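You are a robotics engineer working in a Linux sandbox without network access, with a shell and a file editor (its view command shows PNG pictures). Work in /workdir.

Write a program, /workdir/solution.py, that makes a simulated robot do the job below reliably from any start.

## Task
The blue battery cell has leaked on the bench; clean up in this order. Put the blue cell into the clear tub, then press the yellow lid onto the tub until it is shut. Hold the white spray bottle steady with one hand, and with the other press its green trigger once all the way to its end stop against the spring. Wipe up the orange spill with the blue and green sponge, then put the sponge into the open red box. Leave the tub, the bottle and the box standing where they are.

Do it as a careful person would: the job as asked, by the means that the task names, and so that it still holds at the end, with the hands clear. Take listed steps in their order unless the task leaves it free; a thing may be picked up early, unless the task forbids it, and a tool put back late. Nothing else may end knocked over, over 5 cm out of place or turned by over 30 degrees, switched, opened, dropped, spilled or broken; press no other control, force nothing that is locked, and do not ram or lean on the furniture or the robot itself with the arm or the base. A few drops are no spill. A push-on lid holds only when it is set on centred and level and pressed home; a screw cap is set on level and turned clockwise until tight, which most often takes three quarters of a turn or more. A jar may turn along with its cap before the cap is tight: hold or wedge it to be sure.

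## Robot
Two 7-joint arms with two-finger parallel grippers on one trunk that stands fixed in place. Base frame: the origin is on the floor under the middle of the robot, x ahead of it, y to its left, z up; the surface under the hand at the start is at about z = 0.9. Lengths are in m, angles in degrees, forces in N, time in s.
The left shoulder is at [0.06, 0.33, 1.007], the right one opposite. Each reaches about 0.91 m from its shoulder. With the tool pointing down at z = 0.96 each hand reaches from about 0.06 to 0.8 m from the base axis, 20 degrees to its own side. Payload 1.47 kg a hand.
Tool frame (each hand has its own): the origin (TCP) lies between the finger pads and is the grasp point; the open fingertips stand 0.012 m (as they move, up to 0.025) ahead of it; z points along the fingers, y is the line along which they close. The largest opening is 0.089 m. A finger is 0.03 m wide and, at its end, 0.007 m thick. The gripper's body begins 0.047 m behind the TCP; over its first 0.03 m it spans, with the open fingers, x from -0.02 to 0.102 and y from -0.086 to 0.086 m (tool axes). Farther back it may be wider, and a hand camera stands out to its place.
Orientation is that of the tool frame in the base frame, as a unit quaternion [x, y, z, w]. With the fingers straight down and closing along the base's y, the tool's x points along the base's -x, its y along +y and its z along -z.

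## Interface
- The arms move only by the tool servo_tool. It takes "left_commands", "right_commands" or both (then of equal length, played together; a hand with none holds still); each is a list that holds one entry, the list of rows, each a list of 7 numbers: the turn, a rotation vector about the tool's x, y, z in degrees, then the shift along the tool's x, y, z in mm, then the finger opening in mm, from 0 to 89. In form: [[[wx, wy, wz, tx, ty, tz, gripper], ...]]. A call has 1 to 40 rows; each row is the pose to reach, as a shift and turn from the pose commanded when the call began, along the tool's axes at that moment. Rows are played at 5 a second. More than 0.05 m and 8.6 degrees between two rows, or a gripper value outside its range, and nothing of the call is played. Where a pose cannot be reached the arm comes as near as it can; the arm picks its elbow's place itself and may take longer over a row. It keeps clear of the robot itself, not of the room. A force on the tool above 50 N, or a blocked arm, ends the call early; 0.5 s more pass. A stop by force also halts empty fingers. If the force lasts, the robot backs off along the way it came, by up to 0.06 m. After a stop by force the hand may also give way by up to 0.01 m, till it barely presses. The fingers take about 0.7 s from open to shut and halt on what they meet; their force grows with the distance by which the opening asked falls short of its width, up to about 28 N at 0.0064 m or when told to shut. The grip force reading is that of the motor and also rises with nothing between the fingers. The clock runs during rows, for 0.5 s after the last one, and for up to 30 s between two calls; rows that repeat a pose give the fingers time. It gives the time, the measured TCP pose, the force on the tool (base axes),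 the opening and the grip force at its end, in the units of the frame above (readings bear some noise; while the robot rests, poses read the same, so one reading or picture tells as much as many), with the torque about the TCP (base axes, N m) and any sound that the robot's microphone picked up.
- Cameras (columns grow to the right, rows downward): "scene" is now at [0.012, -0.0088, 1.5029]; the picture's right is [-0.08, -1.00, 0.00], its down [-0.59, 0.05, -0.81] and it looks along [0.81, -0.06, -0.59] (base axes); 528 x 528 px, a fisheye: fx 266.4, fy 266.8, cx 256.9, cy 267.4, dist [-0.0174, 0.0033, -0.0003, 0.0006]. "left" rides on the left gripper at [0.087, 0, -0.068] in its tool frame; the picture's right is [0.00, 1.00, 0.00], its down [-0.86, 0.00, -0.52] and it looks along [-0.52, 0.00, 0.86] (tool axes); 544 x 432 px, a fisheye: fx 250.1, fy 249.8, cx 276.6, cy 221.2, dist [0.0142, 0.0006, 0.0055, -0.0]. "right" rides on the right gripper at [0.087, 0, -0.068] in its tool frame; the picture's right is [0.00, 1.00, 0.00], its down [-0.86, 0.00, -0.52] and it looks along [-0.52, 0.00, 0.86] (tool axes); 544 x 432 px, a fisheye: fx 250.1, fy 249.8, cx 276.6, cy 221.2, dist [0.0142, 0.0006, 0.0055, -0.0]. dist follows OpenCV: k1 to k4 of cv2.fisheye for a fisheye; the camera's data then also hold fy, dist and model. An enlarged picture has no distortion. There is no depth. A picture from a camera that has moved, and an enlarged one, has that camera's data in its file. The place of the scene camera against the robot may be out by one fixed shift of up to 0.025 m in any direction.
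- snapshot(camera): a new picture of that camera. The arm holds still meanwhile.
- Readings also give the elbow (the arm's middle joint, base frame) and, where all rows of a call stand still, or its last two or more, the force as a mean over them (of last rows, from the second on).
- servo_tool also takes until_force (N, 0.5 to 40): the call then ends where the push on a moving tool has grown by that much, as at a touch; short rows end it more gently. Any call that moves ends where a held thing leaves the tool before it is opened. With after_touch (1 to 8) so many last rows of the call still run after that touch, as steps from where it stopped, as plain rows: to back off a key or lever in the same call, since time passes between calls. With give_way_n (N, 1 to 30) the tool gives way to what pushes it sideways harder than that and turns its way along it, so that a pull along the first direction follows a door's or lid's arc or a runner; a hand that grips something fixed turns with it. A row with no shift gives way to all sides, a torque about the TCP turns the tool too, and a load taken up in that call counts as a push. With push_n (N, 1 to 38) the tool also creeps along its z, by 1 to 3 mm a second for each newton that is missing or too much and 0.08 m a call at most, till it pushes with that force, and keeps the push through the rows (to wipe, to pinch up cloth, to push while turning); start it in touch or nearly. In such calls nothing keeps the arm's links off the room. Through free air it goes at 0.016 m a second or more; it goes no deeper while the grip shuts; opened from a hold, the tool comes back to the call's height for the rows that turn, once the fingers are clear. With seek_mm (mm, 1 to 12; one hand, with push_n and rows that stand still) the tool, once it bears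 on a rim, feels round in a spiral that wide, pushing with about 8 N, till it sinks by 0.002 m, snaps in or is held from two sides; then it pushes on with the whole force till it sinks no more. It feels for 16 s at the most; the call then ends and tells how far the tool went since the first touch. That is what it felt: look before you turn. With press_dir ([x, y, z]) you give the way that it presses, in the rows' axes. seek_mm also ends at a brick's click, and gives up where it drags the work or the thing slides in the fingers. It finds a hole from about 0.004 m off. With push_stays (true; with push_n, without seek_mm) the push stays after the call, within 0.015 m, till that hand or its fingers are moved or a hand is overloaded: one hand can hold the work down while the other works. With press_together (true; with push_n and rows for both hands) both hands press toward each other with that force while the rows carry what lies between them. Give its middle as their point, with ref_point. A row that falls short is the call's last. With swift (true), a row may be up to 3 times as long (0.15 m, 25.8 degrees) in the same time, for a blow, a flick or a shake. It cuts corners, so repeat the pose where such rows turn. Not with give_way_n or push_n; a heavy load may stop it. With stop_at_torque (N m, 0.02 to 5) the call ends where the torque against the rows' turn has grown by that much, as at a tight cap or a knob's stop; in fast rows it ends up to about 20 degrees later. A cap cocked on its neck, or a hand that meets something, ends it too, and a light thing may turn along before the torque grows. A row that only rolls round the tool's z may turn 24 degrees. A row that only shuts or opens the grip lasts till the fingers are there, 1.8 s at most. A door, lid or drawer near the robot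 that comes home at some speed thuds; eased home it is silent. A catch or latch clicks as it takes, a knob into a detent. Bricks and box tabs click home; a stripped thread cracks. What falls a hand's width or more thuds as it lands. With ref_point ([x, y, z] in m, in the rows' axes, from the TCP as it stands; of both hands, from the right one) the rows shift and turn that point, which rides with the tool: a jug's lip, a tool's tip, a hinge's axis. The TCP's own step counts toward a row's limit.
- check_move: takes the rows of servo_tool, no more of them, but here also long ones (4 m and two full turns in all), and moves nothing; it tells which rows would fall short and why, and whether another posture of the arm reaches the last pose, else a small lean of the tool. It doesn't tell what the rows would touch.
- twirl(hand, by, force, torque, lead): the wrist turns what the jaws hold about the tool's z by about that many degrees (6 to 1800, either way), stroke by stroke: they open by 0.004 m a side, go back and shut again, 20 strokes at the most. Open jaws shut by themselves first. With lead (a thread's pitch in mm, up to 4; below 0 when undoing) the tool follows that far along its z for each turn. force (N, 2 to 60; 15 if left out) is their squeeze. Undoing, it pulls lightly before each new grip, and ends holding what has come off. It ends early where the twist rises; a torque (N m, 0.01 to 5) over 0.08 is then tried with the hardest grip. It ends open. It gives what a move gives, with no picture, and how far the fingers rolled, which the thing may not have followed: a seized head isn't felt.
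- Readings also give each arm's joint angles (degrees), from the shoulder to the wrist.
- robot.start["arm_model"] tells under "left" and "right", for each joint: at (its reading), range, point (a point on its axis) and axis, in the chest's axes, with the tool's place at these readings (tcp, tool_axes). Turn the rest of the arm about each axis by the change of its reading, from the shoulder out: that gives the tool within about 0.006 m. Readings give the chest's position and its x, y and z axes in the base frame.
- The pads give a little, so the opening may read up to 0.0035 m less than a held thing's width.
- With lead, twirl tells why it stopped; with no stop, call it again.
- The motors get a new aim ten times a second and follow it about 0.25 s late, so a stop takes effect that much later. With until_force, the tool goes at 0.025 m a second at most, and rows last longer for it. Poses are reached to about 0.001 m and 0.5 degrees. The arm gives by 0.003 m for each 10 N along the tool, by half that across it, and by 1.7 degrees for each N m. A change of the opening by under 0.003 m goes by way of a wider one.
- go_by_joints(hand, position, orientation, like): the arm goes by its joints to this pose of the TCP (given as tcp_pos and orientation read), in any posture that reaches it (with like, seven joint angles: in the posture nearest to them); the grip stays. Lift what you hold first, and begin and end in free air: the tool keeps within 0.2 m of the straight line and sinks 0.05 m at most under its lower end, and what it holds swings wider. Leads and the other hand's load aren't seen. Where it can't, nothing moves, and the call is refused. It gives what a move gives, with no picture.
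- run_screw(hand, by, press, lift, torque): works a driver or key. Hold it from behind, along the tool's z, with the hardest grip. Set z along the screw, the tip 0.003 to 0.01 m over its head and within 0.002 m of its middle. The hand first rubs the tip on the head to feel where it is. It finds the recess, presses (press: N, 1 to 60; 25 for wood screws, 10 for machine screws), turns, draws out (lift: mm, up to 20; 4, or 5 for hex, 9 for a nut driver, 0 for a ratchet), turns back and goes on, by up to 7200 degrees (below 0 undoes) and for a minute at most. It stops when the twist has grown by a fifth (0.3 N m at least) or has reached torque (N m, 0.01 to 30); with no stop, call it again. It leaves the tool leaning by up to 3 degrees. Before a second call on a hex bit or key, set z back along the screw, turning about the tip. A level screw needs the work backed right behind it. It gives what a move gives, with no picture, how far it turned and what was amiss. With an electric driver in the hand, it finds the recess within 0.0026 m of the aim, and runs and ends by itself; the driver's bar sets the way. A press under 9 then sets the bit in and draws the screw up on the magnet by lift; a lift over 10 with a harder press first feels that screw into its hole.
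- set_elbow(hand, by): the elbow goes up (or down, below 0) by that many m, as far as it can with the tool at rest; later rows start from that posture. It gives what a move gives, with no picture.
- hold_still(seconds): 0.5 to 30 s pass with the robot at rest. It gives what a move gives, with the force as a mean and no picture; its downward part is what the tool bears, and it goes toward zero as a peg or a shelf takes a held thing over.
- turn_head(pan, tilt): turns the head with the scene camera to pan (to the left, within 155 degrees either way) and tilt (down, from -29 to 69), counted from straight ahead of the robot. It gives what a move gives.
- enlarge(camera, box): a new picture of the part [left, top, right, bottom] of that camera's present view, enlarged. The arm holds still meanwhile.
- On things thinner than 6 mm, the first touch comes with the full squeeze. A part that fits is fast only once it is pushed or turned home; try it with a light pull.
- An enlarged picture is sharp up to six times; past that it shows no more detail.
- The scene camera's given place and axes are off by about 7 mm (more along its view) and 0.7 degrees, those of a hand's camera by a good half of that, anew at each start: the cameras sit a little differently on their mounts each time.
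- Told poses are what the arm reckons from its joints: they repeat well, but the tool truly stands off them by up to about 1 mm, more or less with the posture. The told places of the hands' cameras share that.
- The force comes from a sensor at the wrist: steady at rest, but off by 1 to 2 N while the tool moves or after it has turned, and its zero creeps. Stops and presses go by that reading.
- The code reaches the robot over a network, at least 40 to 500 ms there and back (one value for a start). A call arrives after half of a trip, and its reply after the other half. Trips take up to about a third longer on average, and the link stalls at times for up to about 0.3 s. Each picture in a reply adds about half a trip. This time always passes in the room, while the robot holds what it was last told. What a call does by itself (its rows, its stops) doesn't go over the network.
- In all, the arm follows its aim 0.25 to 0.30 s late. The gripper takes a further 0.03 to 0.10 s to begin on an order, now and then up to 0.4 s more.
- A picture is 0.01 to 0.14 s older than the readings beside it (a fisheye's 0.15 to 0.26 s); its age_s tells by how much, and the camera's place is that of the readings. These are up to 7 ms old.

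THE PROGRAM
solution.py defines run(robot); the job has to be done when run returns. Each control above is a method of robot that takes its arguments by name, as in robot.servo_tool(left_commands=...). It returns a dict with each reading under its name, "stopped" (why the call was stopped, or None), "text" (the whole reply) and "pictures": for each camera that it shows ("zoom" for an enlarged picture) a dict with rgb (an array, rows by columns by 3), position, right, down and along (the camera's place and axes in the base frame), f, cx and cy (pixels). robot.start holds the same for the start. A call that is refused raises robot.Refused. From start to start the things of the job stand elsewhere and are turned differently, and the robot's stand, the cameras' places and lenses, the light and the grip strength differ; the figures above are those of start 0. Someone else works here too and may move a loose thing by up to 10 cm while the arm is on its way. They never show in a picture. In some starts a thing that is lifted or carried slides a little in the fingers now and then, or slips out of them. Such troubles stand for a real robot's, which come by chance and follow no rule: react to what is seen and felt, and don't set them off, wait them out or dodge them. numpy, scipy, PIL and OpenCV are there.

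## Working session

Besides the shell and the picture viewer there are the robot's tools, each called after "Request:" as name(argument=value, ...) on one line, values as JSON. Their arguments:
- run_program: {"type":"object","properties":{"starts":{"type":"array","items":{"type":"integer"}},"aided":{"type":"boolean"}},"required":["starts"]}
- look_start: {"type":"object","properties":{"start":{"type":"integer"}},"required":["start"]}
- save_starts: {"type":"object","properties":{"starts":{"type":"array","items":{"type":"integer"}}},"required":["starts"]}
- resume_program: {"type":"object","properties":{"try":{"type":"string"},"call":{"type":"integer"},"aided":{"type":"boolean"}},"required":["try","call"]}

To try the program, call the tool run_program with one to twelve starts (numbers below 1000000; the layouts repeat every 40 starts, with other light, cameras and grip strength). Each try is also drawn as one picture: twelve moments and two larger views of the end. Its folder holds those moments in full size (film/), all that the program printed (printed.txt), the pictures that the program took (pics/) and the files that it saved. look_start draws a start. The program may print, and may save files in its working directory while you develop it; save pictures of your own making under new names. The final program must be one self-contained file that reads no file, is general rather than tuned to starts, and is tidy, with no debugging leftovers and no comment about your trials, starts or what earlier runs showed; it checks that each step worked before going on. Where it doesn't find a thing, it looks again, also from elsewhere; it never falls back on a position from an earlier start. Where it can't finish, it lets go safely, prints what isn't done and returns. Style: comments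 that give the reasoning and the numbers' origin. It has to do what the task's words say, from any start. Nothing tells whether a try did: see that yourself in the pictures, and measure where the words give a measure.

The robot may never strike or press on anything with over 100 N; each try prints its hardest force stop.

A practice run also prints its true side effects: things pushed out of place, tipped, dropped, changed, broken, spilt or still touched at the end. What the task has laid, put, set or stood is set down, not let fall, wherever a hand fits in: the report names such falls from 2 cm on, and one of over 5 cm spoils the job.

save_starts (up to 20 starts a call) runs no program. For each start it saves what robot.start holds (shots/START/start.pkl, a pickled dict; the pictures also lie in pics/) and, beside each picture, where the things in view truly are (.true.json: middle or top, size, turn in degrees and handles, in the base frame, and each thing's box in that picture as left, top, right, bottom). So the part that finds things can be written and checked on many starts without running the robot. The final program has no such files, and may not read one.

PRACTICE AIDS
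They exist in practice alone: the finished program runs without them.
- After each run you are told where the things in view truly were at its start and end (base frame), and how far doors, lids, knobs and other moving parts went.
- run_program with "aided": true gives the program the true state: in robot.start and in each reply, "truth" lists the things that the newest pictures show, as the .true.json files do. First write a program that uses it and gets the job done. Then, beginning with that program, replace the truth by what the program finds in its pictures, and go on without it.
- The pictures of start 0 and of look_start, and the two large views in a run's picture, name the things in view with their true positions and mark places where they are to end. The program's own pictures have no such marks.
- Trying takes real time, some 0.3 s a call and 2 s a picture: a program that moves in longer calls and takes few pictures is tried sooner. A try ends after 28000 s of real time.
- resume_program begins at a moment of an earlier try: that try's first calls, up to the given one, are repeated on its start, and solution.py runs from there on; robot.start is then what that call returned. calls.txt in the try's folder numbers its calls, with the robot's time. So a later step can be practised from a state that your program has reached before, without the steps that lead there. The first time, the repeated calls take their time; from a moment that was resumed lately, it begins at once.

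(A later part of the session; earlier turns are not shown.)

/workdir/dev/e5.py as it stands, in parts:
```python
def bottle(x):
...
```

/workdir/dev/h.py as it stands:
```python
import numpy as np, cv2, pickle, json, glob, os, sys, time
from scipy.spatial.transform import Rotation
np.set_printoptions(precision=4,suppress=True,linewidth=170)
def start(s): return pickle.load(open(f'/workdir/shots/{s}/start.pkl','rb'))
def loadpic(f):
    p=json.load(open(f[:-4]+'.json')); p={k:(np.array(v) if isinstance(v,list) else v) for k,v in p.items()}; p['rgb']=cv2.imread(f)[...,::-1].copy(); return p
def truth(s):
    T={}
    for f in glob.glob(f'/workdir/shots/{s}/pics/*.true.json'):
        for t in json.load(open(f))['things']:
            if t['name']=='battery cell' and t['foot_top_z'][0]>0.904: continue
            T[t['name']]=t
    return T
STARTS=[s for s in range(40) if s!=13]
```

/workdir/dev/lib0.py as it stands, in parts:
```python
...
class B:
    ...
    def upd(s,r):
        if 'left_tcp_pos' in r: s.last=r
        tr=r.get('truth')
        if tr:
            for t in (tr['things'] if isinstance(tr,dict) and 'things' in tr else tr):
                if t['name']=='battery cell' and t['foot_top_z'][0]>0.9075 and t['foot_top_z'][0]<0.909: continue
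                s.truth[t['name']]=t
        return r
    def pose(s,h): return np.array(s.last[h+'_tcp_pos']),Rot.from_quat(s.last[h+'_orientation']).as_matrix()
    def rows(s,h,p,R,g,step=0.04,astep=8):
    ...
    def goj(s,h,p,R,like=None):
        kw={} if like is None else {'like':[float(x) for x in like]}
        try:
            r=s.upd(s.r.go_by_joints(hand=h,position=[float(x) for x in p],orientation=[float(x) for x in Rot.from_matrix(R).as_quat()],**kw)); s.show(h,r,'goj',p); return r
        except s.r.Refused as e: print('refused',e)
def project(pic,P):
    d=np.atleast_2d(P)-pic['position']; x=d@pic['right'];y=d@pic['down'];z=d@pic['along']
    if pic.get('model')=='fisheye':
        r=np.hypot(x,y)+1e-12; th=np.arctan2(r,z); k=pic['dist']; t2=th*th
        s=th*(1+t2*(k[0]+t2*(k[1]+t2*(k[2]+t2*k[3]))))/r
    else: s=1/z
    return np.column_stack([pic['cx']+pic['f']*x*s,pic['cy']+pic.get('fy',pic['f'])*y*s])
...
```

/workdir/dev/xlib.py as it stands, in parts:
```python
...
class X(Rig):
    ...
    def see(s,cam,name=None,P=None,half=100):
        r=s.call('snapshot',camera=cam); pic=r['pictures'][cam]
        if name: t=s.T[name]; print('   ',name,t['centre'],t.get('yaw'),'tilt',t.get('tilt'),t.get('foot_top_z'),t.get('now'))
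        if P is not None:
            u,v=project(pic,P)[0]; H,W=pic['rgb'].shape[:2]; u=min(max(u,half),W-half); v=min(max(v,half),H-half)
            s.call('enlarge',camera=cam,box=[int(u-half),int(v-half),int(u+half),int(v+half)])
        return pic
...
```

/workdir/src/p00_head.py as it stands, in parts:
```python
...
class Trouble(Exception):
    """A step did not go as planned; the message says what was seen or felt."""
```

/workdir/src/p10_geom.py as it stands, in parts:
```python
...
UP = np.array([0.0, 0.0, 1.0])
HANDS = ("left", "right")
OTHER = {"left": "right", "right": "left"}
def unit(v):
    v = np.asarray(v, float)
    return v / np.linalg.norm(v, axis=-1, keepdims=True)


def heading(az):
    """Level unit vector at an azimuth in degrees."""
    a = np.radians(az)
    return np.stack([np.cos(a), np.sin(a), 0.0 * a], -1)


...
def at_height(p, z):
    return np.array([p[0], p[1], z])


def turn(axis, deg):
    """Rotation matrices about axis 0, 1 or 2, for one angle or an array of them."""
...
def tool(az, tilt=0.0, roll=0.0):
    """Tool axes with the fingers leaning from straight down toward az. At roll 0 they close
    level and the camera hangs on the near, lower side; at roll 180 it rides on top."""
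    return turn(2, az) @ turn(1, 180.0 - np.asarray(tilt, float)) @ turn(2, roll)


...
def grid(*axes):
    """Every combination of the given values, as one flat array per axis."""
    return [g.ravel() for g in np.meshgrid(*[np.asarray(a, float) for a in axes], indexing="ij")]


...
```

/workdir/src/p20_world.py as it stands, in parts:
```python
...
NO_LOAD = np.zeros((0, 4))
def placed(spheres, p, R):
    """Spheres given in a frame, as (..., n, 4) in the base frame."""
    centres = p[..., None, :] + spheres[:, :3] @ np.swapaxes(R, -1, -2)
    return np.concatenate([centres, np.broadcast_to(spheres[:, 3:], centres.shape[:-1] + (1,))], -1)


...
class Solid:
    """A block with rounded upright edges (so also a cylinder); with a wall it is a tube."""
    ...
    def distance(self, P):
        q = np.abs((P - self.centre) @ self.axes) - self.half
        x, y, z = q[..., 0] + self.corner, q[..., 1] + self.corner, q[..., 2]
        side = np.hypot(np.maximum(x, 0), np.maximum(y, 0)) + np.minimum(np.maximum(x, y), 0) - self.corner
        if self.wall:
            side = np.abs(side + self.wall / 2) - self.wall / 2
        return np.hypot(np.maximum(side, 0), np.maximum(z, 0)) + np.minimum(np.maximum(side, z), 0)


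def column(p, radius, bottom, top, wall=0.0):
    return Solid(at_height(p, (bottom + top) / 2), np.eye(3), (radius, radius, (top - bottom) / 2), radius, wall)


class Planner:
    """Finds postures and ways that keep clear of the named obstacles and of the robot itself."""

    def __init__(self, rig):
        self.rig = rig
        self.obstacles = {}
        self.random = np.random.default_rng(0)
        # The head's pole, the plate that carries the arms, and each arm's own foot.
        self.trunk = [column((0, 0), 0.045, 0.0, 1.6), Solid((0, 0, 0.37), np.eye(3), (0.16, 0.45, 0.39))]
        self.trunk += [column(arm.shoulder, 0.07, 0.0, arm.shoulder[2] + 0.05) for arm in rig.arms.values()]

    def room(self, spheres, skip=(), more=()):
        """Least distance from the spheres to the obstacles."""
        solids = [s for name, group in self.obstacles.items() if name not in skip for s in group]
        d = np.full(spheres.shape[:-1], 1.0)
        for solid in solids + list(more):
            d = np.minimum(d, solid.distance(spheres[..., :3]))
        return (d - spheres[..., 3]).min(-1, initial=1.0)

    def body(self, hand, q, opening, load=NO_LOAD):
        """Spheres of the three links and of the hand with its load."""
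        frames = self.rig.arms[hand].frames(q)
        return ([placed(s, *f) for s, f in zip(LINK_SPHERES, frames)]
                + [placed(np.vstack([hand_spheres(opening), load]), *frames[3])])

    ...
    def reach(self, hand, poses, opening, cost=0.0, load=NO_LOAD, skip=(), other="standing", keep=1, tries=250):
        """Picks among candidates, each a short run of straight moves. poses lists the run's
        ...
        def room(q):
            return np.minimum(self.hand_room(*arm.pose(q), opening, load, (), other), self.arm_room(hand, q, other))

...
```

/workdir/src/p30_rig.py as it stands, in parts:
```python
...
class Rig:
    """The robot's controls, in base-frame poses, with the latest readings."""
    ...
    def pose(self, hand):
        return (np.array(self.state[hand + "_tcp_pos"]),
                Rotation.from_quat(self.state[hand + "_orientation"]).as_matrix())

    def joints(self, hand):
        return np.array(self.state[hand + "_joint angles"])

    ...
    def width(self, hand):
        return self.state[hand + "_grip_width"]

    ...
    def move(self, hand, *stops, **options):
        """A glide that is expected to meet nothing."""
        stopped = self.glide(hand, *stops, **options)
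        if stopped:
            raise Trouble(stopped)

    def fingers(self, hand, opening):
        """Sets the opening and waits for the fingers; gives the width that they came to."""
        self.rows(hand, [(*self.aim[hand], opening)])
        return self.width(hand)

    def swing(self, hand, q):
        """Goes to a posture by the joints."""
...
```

View /workdir/dev/m.png

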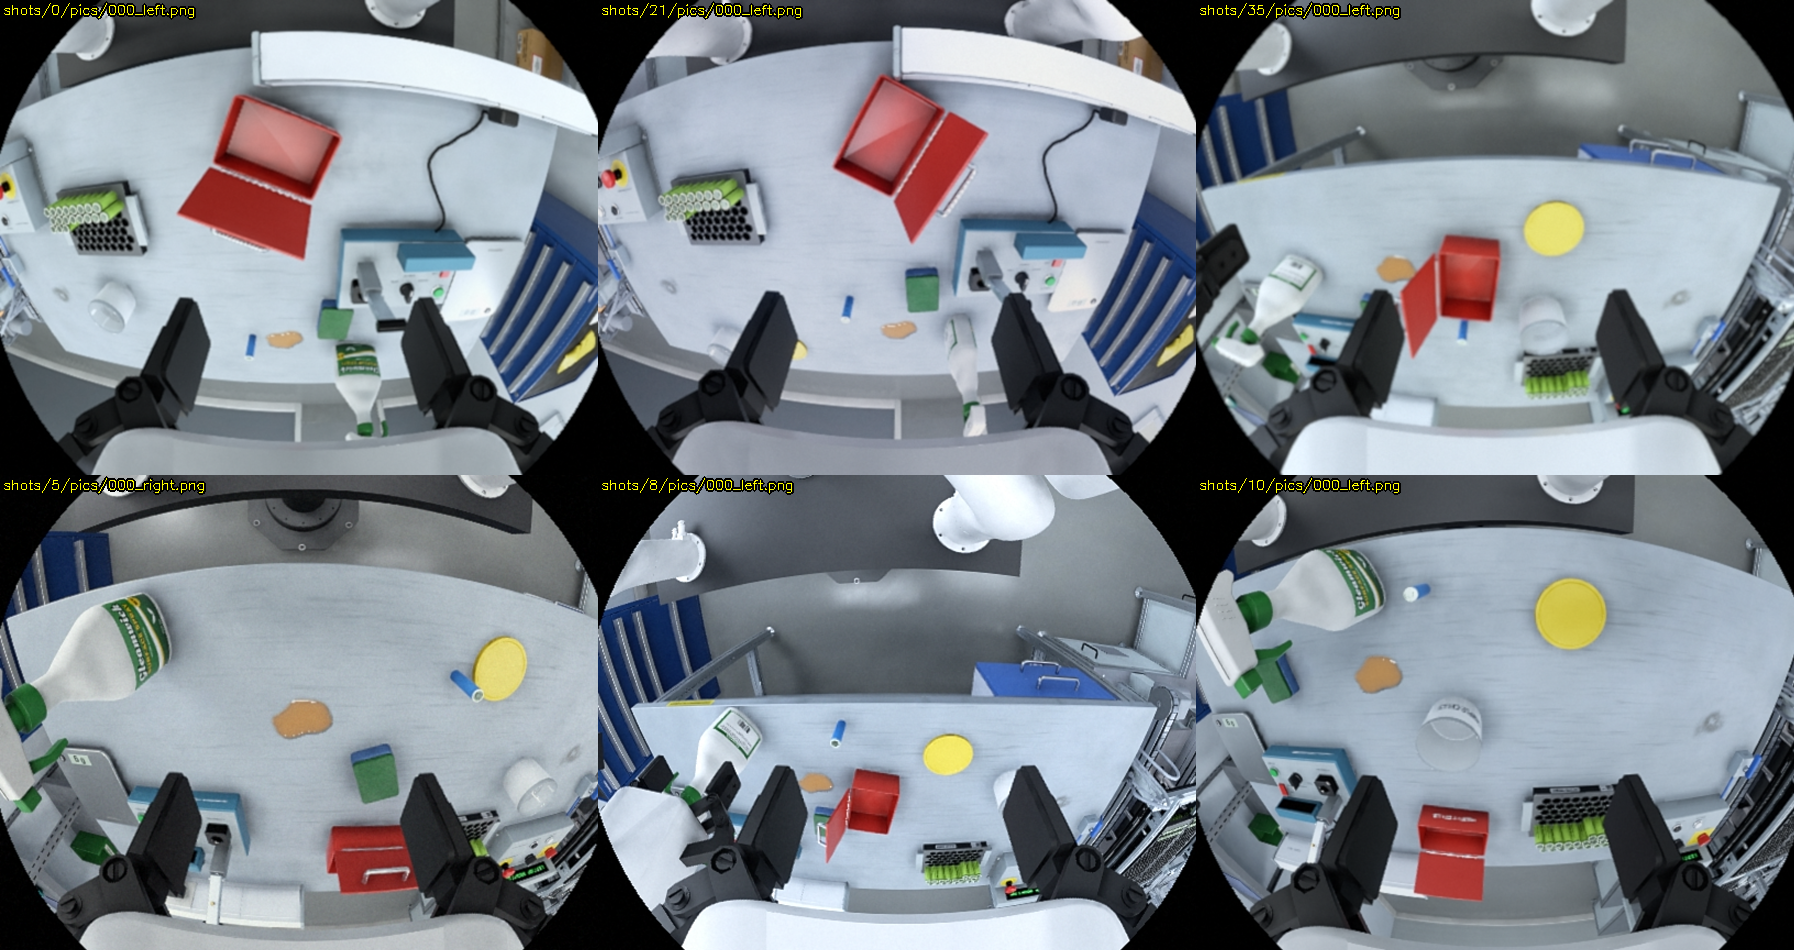

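```bash
cd /workdir/dev && cat > t.py <<'E'
from h import *
from lib0 import project
seen=set()
for s in STARTS:
    d=start(s); o=[]
    for h in('left','right'):
        p=d['pictures'][h]; R=Rotation.from_quat(d[h+'_orientation']).as_matrix()
        o.append((tuple(np.round(R.T@(p['position']-np.array(d[h+'_tcp_pos'])),3)),tuple(np.round(R.T@p['along'],2)),p['rgb'].shape,round(p['f']),p.get('model')))
    p=d['pictures']['scene']; o.append((p['rgb'].shape,round(p['f']),p.get('model')))
    k=str(o).replace('np.float64','').replace('-0.0,','0.0,').replace('-0.0)','0.0)')
    if k not in seen: seen.add(k); print(s,k)
for s in (8,31,0,21):
  for c in ('scene','left','right'):
    p=start(s)['pictures'][c]
    X,Y=np.meshgrid(np.arange(.3,1,.003),np.arange(-.4,.5,.003)); P=np.stack([X.ravel(),Y.ravel(),0*X.ravel()+.909],1)
    uv=np.clip(np.round(project(p,P)).astype(int),0,[p['rgb'].shape[1]-1,p['rgb'].shape[0]-1]); c_=p['rgb'][uv[:,1],uv[:,0]].astype(int)
    m=(c_[:,0]>c_[:,2]+70)&(c_[:,1]>c_[:,2]+70)&(abs(c_[:,0]-c_[:,1])<30)
    if m.sum()>50: print(s,c,np.median(P[m],0),m.sum())
print({k:type(v) for k,v in p.items()})
E
python3 t.py
```

```text
0 [(((0.087), (-0.001), (-0.068)), ((-0.52), (0.0), (0.86)), (432, 544, 3), 250, 'fisheye'), (((0.087), (0.001), (-0.068)), ((-0.52), (0.0), (0.86)), (432, 544, 3), 250, 'fisheye'), ((528, 528, 3), 266, 'fisheye')]
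1 [(((0.086), (0.0), (-0.068)), ((-0.52), (0.0), (0.85)), (432, 544, 3), 250, 'fisheye'), (((0.087), (-0.001), (-0.068)), ((-0.52), (0.0), (0.85)), (432, 544, 3), 250, 'fisheye'), ((528, 528, 3), 266, 'fisheye')]
2 [(((0.087), (0.0), (-0.068)), ((-0.52), (0.0), (0.86)), (432, 544, 3), 250, 'fisheye'), (((0.086), (-0.001), (-0.068)), ((-0.52), (0.0), (0.86)), (432, 544, 3), 250, 'fisheye'), ((528, 528, 3), 266, 'fisheye')]
3 [(((0.086), (0.0), (-0.068)), ((-0.52), (0.0), (0.86)), (432, 544, 3), 250, 'fisheye'), (((0.087), (0.0), (-0.068)), ((-0.52), (0.0), (0.86)), (432, 544, 3), 250, 'fisheye'), ((528, 528, 3), 266, 'fisheye')]
4 [(((0.086), (0.0), (-0.068)), ((-0.52), (0.0), (0.86)), (432, 544, 3), 250, 'fisheye'), (((0.087), (0.001), (-0.068)), ((-0.52), (0.0), (0.86)), (432, 544, 3), 250, 'fisheye'), ((528, 528, 3), 266, 'fisheye')]
5 [(((0.087), (0.0), (-0.068)), ((-0.52), (0.0), (0.85)), (432, 544, 3), 250, 'fisheye'), (((0.086), (0.0), (-0.068)), ((-0.52), (0.0), (0.85)), (432, 544, 3), 250, 'fisheye'), ((528, 528, 3), 266, 'fisheye')]
6 [(((0.087), (0.001), (-0.069)), ((-0.52), (0.0), (0.86)), (432, 544, 3), 250, 'fisheye'), (((0.086), (-0.001), (-0.068)), ((-0.52), (0.0), (0.86)), (432, 544, 3), 250, 'fisheye'), ((528, 528, 3), 266, 'fisheye')]
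8 [(((0.087), (0.0), (-0.069)), ((-0.52), (0.0), (0.86)), (432, 544, 3), 250, 'fisheye'), (((0.086), (0.0), (-0.068)), ((-0.52), (0.0), (0.86)), (432, 544, 3), 250, 'fisheye'), ((528, 528, 3), 266, 'fisheye')]
9 [(((0.087), (0.0), (-0.068)), ((-0.52), (0.0), (0.86)), (432, 544, 3), 250, 'fisheye'), (((0.086), (0.001), (-0.068)), ((-0.52), (0.0), (0.86)), (432, 544, 3), 250, 'fisheye'), ((528, 528, 3), 266, 'fisheye')]
11 [(((0.087), (0.0), (-0.068)), ((-0.52), (0.0), (0.86)), (432, 544, 3), 250, 'fisheye'), (((0.086), (0.0), (-0.068)), ((-0.52), (0.0), (0.86)), (432, 544, 3), 250, 'fisheye'), ((528, 528, 3), 266, 'fisheye')]
12 [(((0.086), (0.0), (-0.068)), ((-0.52), (0.0), (0.86)), (432, 544, 3), 250, 'fisheye'), (((0.087), (0.0), (-0.069)), ((-0.52), (0.0), (0.86)), (432, 544, 3), 250, 'fisheye'), ((528, 528, 3), 266, 'fisheye')]
17 [(((0.086), (0.001), (-0.069)), ((-0.52), (0.0), (0.86)), (432, 544, 3), 250, 'fisheye'), (((0.087), (0.0), (-0.068)), ((-0.52), (0.0), (0.86)), (432, 544, 3), 250, 'fisheye'), ((528, 528, 3), 266, 'fisheye')]
19 [(((0.087), (0.0), (-0.068)), ((-0.52), (0.0), (0.86)), (432, 544, 3), 250, 'fisheye'), (((0.087), (0.0), (-0.068)), ((-0.52), (0.0), (0.86)), (432, 544, 3), 250, 'fisheye'), ((528, 528, 3), 266, 'fisheye')]
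23 [(((0.087), (0.0), (-0.068)), ((-0.52), (0.0), (0.86)), (432, 544, 3), 250, 'fisheye'), (((0.087), (-0.001), (-0.068)), ((-0.52), (0.0), (0.86)), (432, 544, 3), 250, 'fisheye'), ((528, 528, 3), 266, 'fisheye')]
32 [(((0.086), (-0.001), (-0.069)), ((-0.52), (0.0), (0.86)), (432, 544, 3), 250, 'fisheye'), (((0.087), (0.001), (-0.068)), ((-0.52), (0.0), (0.86)), (432, 544, 3), 250, 'fisheye'), ((528, 528, 3), 266, 'fisheye')]
33 [(((0.086), (-0.001), (-0.068)), ((-0.52), (0.0), (0.86)), (432, 544, 3), 250, 'fisheye'), (((0.087), (0.0), (-0.068)), ((-0.52), (0.0), (0.86)), (432, 544, 3), 250, 'fisheye'), ((528, 528, 3), 266, 'fisheye')]
35 [(((0.087), (0.0), (-0.068)), ((-0.52), (0.0), (0.85)), (432, 544, 3), 250, 'fisheye'), (((0.087), (0.0), (-0.068)), ((-0.52), (0.0), (0.86)), (432, 544, 3), 250, 'fisheye'), ((528, 528, 3), 266, 'fisheye')]
8 scene [0.528 0.314 0.909] 1192
8 left [0.51  0.296 0.909] 1038
8 right [0.504 0.281 0.909] 1026
31 scene [0.534 0.329 0.909] 1124
31 left [0.516 0.293 0.909] 968
31 right [0.519 0.29  0.909] 979
0 scene [ 0.876 -0.139  0.909] 84
0 right [ 0.849 -0.205  0.909] 55
21 scene [ 0.843 -0.253  0.909] 641
{'position': <class 'numpy.ndarray'>, 'right': <class 'numpy.ndarray'>, 'down': <class 'numpy.ndarray'>, 'along': <class 'numpy.ndarray'>, 'f': <class 'float'>, 'cx': <class 'float'>, 'cy': <class 'float'>, 'fy': <class 'float'>, 'dist': <class 'numpy.ndarray'>, 'model': <class 'str'>, 'age_s': <class 'float'>, 'rgb': <class 'numpy.ndarray'>}
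```

```bash
cd /workdir
python3 - <<'E'
import re
s=open('/workdir/src/p20_world.py').read()
s=s.replace('''        return np.hypot(np.maximum(side, 0), np.maximum(z, 0)) + np.minimum(np.maximum(side, z), 0)


def column(p, radius, bottom, top, wall=0.0):
    return Solid(at_height(p, (bottom + top) / 2), np.eye(3), (radius, radius, (top - bottom) / 2), radius, wall)
''','''        return np.hypot(np.maximum(side, 0), np.maximum(z, 0)) + np.minimum(np.maximum(side, z), 0)

    def moved(self, p, R=np.eye(3)):
        return Solid(p + R @ self.centre, R @ self.axes, self.half, self.corner, self.wall)

    def outline(self):
        """Points round the lower and the upper face."""
        way = heading(np.arange(7.5, 360, 15) if self.corner else np.arange(45, 360, 90))
        rim = np.sign(way) * (self.half - self.corner) + self.corner * way
        return self.centre + np.vstack([rim - self.half[2] * UP, rim + self.half[2] * UP]) @ self.axes.T


def block(x, y, z, corner=0.0, wall=0.0):
    """A solid from its extents; a single number stands for that much to either side."""
    low, high = np.array([(-e, e) if np.isscalar(e) else e for e in (x, y, z)]).T
    return Solid((low + high) / 2, np.eye(3), (high - low) / 2, corner, wall)


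def drum(radius, z, wall=0.0):
    return block(radius, radius, z, radius, wall)
''')
s=s.replace('''        # The head's pole, the plate that carries the arms, and each arm's own foot.
        self.trunk = [column((0, 0), 0.045, 0.0, 1.6), Solid((0, 0, 0.37), np.eye(3), (0.16, 0.45, 0.39))]
        self.trunk += [column(arm.shoulder, 0.07, 0.0, arm.shoulder[2] + 0.05) for arm in rig.arms.values()]
''','''        # The head's pole, the unseen room behind, the plate that carries the arms, and their feet.
        self.trunk = [drum(0.045, (0, 1.6)), block((-2, -0.32), 2, (0, 3)), block(0.16, 0.45, (0, 0.76))]
        self.trunk += [drum(0.07, (-1, 0.05)).moved(arm.shoulder) for arm in rig.arms.values()]
''')
open('/workdir/src/p20_world.py','w').write(s)
E
cat > src/p40_things.py <<'E'

# ---------------------------------------------------------------- the things

BENCH = 0.9                 # height of the bench top, as given with the task
LID_RADIUS, LID_HEIGHT = 0.053, 0.0095
TUB_RADIUS, TUB_HEIGHT = 0.049, 0.082
SHUT_HEIGHT = 0.086         # the lid's top when it is home
FLOOR = 0.003               # thickness of the tub's and the box's floor
BOX_HINGE = np.array([0.0, 0.053, 0.062]), turn(0, 75)      # its lid stands open by 105 degrees

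# Coloured parts of each thing in its own axes, measured on the things. The cell and the sponge,
# which may come to lie another way up, count from their middle, the others from their foot.
# The bottle counts from under its neck, with x toward the trigger.
PARTS = {
    "cell": [("blue", drum(0.009, 0.0325))],
    "tub": [("clear", drum(TUB_RADIUS, (0, TUB_HEIGHT), wall=0.003))],
    "lid": [("yellow", drum(LID_RADIUS, (0, LID_HEIGHT)))],
    "sponge": [("blue", block(0.045, 0.030, (-0.016, 0.007))), ("green", block(0.045, 0.030, (0.007, 0.016)))],
    "box": [("red", block(0.075, 0.050, (0, 0.060), wall=0.003)),
            ("red", block(0.077, (0, 0.104), (-0.004, 0)).moved(*BOX_HINGE)),
            ("metal", block(0.040, (0.050, 0.100), (-0.030, -0.004)).moved(*BOX_HINGE))],
    "bottle": [("label", block(0.051, 0.029, (0, 0.115), 0.024)), ("white", block(0.041, 0.026, (0.115, 0.145), 0.022)),
               ("white", block(0.027, 0.020, (0.145, 0.170), 0.019)), ("white", drum(0.014, (0.170, 0.208))),
               ("green", drum(0.016, (0.208, 0.227))), ("white", drum(0.0105, (0.227, 0.240))),
               ("white", block((-0.041, 0.046), 0.012, (0.240, 0.271))), ("white", block((-0.041, -0.02), 0.012, (0.228, 0.240))),
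               ("green", block((0.046, 0.060), 0.008, (0.251, 0.268))), ("green", block((0.037, 0.046), 0.007, (0.197, 0.240)))],
}


def balls(xs, ys, zs, radius):
    return np.column_stack([*grid(xs, ys, zs), np.full(len(xs) * len(ys) * len(zs), radius)])


def ring(radius, z=0.0, count=72):
    return radius * heading(np.arange(count) * 360 / count) + z * UP


# Spheres that fill what is carried. A squeezed sponge spreads at its ends, so its corners get 2 mm more.
FILLING = {
    "cell": balls([0], [0], np.linspace(-0.024, 0.024, 4), 0.0095),
    "lid": np.column_stack([np.vstack([ring(0.048, 0.005, 24), ring(0.025, 0.005, 8)]), np.full(32, 0.005)]),
    "sponge": np.vstack([balls([-0.029, 0, 0.029], [-0.014, 0.014], [0], 0.016),
                         balls([-0.041, 0.041], [-0.026, 0, 0.026], [-0.011, 0.011], 0.006)]),
}


class Thing:
    """A thing of the job at a place, with its axes."""

    def __init__(self, name, p, R):
        self.name, self.p, self.R = name, np.asarray(p, float), R

    def parts(self):
        return [(colour, solid.moved(self.p, self.R)) for colour, solid in PARTS[self.name]]

    def solids(self):
        return [solid for _, solid in self.parts()]

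    def middle(self):
        return self.p + {"bottle": 0.22, "tub": TUB_HEIGHT, "box": 0.06}.get(self.name, 0.0) * UP

    def turned(self, yaw):
        """The thing's axes after turns about the vertical."""
        return turn(2, yaw) @ self.R
E
cat > src/p60_job.py <<'E'

# ---------------------------------------------------------------- looking, going, picking, putting

CAMERA = np.array([0.087, 0.0, -0.068])     # a hand's camera in its tool axes
OPEN = 0.089


class Job:
    """What the robot knows of the bench, and the moves that all steps share."""

    def __init__(self, robot):
        self.rig = Rig(robot)
        self.plan = Planner(self.rig)
        self.eyes = Eyes(self.rig)
        self.things, self.bench, self.spill = {}, None, None
        self.held = dict.fromkeys(HANDS)      # per hand: the thing, in tool axes
        self.rest = {}
        # Till the bench has been seen, the hands stay over anything as tall as the bottle.
        self.plan.obstacles["bench"] = [block((0.2, 2), 2, (0, BENCH + 0.3))]

    def note(self, thing):
        self.things[thing.name] = thing
        self.plan.obstacles[thing.name] = thing.solids()

    def load(self, hand):
        held = self.held[hand]
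        return NO_LOAD if held is None else placed(FILLING[held.name], held.p, held.R)

    def go(self, hand, q):
        for posture in self.plan.way(hand, q, self.load(hand)):
            self.rig.swing(hand, posture)

    def park(self, hand):
        """Draws an arm back to its own side, out of the other's way and the head's view."""
        if hand not in self.rest:
            side = 1 if hand == "left" else -1
            x, y, az = grid((0.16, 0.22, 0.28), (0.38, 0.44, 0.50), (-30, 0, 30, 60))
            places = np.column_stack([x, side * y, 0 * x + BENCH + 0.42])
            found = self.plan.reach(hand, [(places, tool(side * az))], OPEN, 3 * (x - y), other=None)
            self.rest[hand] = first(found, f"place to park the {hand} arm")[2][0]
        if np.abs(self.rig.joints(hand) - self.rest[hand]).max() > 10:
            self.go(hand, self.rest[hand])

    def parked(self, hand):
        """Spheres of an arm at its parking place."""
        return np.concatenate(self.plan.body(hand, self.rest[hand], OPEN))

    def alone(self, hand, poses, opening, cost=0.0, **options):
        """Plans for one arm as if the other were parked."""
        return self.plan.reach(hand, poses, opening, cost, other=self.parked(OTHER[hand]), **options)

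    def nearer(self, p):
        return min(HANDS, key=lambda hand: np.linalg.norm(p - self.rig.arms[hand].shoulder))

    def face(self, hand, target, distance=0.22, skip=(), unlike=()):
        """Sets a hand's camera over a point, as steeply as it can, and gives the picture. The point
        lies 22 degrees off the tool's z, well clear of the fingers, which begin at 45. unlike
        lists tool axes from which the new ones should differ."""
        az, lean, roll = grid(np.arange(0, 360, 30), (1, 20, 35, 50), np.arange(0, 360, 30))
        sight = tool(az, lean, roll)
        R = sight @ turn(1, 22)
        line = target - np.linspace(0.03, distance, 8)[:, None] * sight[:, None, :, 2]
        hidden = self.plan.room(np.concatenate([line, np.full(line.shape[:2] + (1,), 0.015)], -1), ("bench", *skip)) < 0
        cost = lean / 40 + 3.0 * hidden
        for before in unlike:
            cost = cost + 1.5 * np.maximum(0, R[:, :, 0] @ before[:, 0] + 0.5)
        self.park(OTHER[hand])
        found = self.plan.reach(hand, [(line[:, -1] - R @ CAMERA, R)], self.rig.opening[hand], cost, self.load(hand))
        self.go(hand, first(found, f"viewpoint for the {hand} hand")[2][0])
        return self.eyes.view(hand)

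    def lookout(self):
        """Raises both hands over the near part of the bench; gives their pictures and the head's."""
        for hand in HANDS:
            p = self.rig.pose(hand)[0]
            if p[2] < BENCH + 0.38 and self.bench is None:
                self.rig.move(hand, at_height(p, BENCH + 0.39))
        for hand in sorted(HANDS, key=lambda h: -abs(self.rig.pose(h)[0][1])):
            side = 1 if hand == "left" else -1
            x, az = grid((0.36, 0.30), (0, -15, 15))
            places = np.column_stack([x, 0 * x + side * 0.3, 0 * x + BENCH + 0.44])
            found = self.plan.reach(hand, [(places, tool(az))], self.rig.opening[hand], np.abs(az) / 30 - 5 * x, self.load(hand))
            self.go(hand, first(found, f"lookout for the {hand} hand")[2][0])
        return [self.eyes.view(hand) for hand in HANDS]

    def spot(self, name, views):
        """Finds a thing in these pictures and notes it; tells how far it is from where it was."""
        thing = locate(name, views, self)
        if thing is None:
            raise Trouble(f"the {name} is not where it was")
        shift = np.linalg.norm(thing.p - self.things[name].p)
        self.note(thing)
        return shift

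    def inspect(self, name, hand=None, distance=0.22):
        """Looks at a thing from close by, and again if it has been moved out of the picture's middle."""
        for _ in range(3):
            target = self.things[name].middle()
            view = self.face(hand or self.nearer(target), target, distance, (name,))
            if self.spot(name, [view]) < 0.04:
                break
        return view

    def pick(self, hand, name, grip, spins, opening, squeeze, widths):
        """Takes a thing off the bench. grip is the tool's pose in the thing's axes; spins lists
        the turns about the vertical, and their costs, that serve as well."""
        self.park(OTHER[hand])
        self.rig.fingers(hand, opening)
        for _ in range(4):
            poses = grasp_poses(self.things[name], grip, spins[0])
            _, i, run = first(self.plan.reach(hand, poses, opening, spins[1], skip=(name, "bench")), f"way to take the {name}")
            self.go(hand, run[1])
            # Someone may have moved it meanwhile, so it is looked at last of all from here.
            self.spot(name, [self.eyes.view(hand)])
            options = grasp_poses(self.things[name], grip, spins[0])
            j = np.argmax(np.einsum("nij,ij->n", options[0][1], poses[0][1][i]))
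            (p, R), (over, _) = [(places[j], axes[j]) for places, axes in options]
            if np.linalg.norm(p - poses[0][0][i]) < 0.02 and np.trace(R.T @ poses[0][1][i]) > 2.93:      # 15 degrees
                break
        else:
            raise Trouble(f"the {name} does not stay put")
        self.rig.move(hand, (over, R), p + 0.6 * (over - p))
        self.rig.move(hand, p, until_force=6)
        self.rig.fingers(hand, squeeze)
        thing = self.things[name]
        self.held[hand] = Thing(name, R.T @ (thing.p - p), R.T @ thing.R)
        del self.plan.obstacles[name]
        self.rig.move(hand, over, speed=0.1)
        if not widths[0] < self.rig.width(hand) < widths[1]:
            raise Trouble(f"the fingers closed to {1000 * self.rig.width(hand):.0f} mm, not on the {name}")

    def let_go(self, hand, opening):
        """Opens the fingers and notes the thing where they leave it."""
        held, (p, R) = self.held[hand], self.rig.pose(hand)
        self.rig.fingers(hand, opening)
        self.held[hand] = None
        self.note(Thing(held.name, p + R @ held.p, R @ held.R))


def first(found, what):
    if not found:
        raise Trouble(f"there is no {what}")
    return found[0]


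def grasp_poses(thing, grip, spins):
    """The grasp, and the pose 7 cm back from it, halfway between upward and along the fingers."""
    axes = thing.turned(spins)
    p, R = thing.p + axes @ grip[0], axes @ grip[1]
    return [(p, R), (p + 0.07 * unit(UP - R[..., 2]), R)]


def holding(held, p, R):
    """Tool poses that bring a held thing, given in tool axes, to the poses p, R."""
    R = R @ held.R.T
    return p - R @ held.p, R


def in_hand(name, grip):
    return Thing(name, -grip[1].T @ grip[0], grip[1].T)
E
```

```text
(no output)
```

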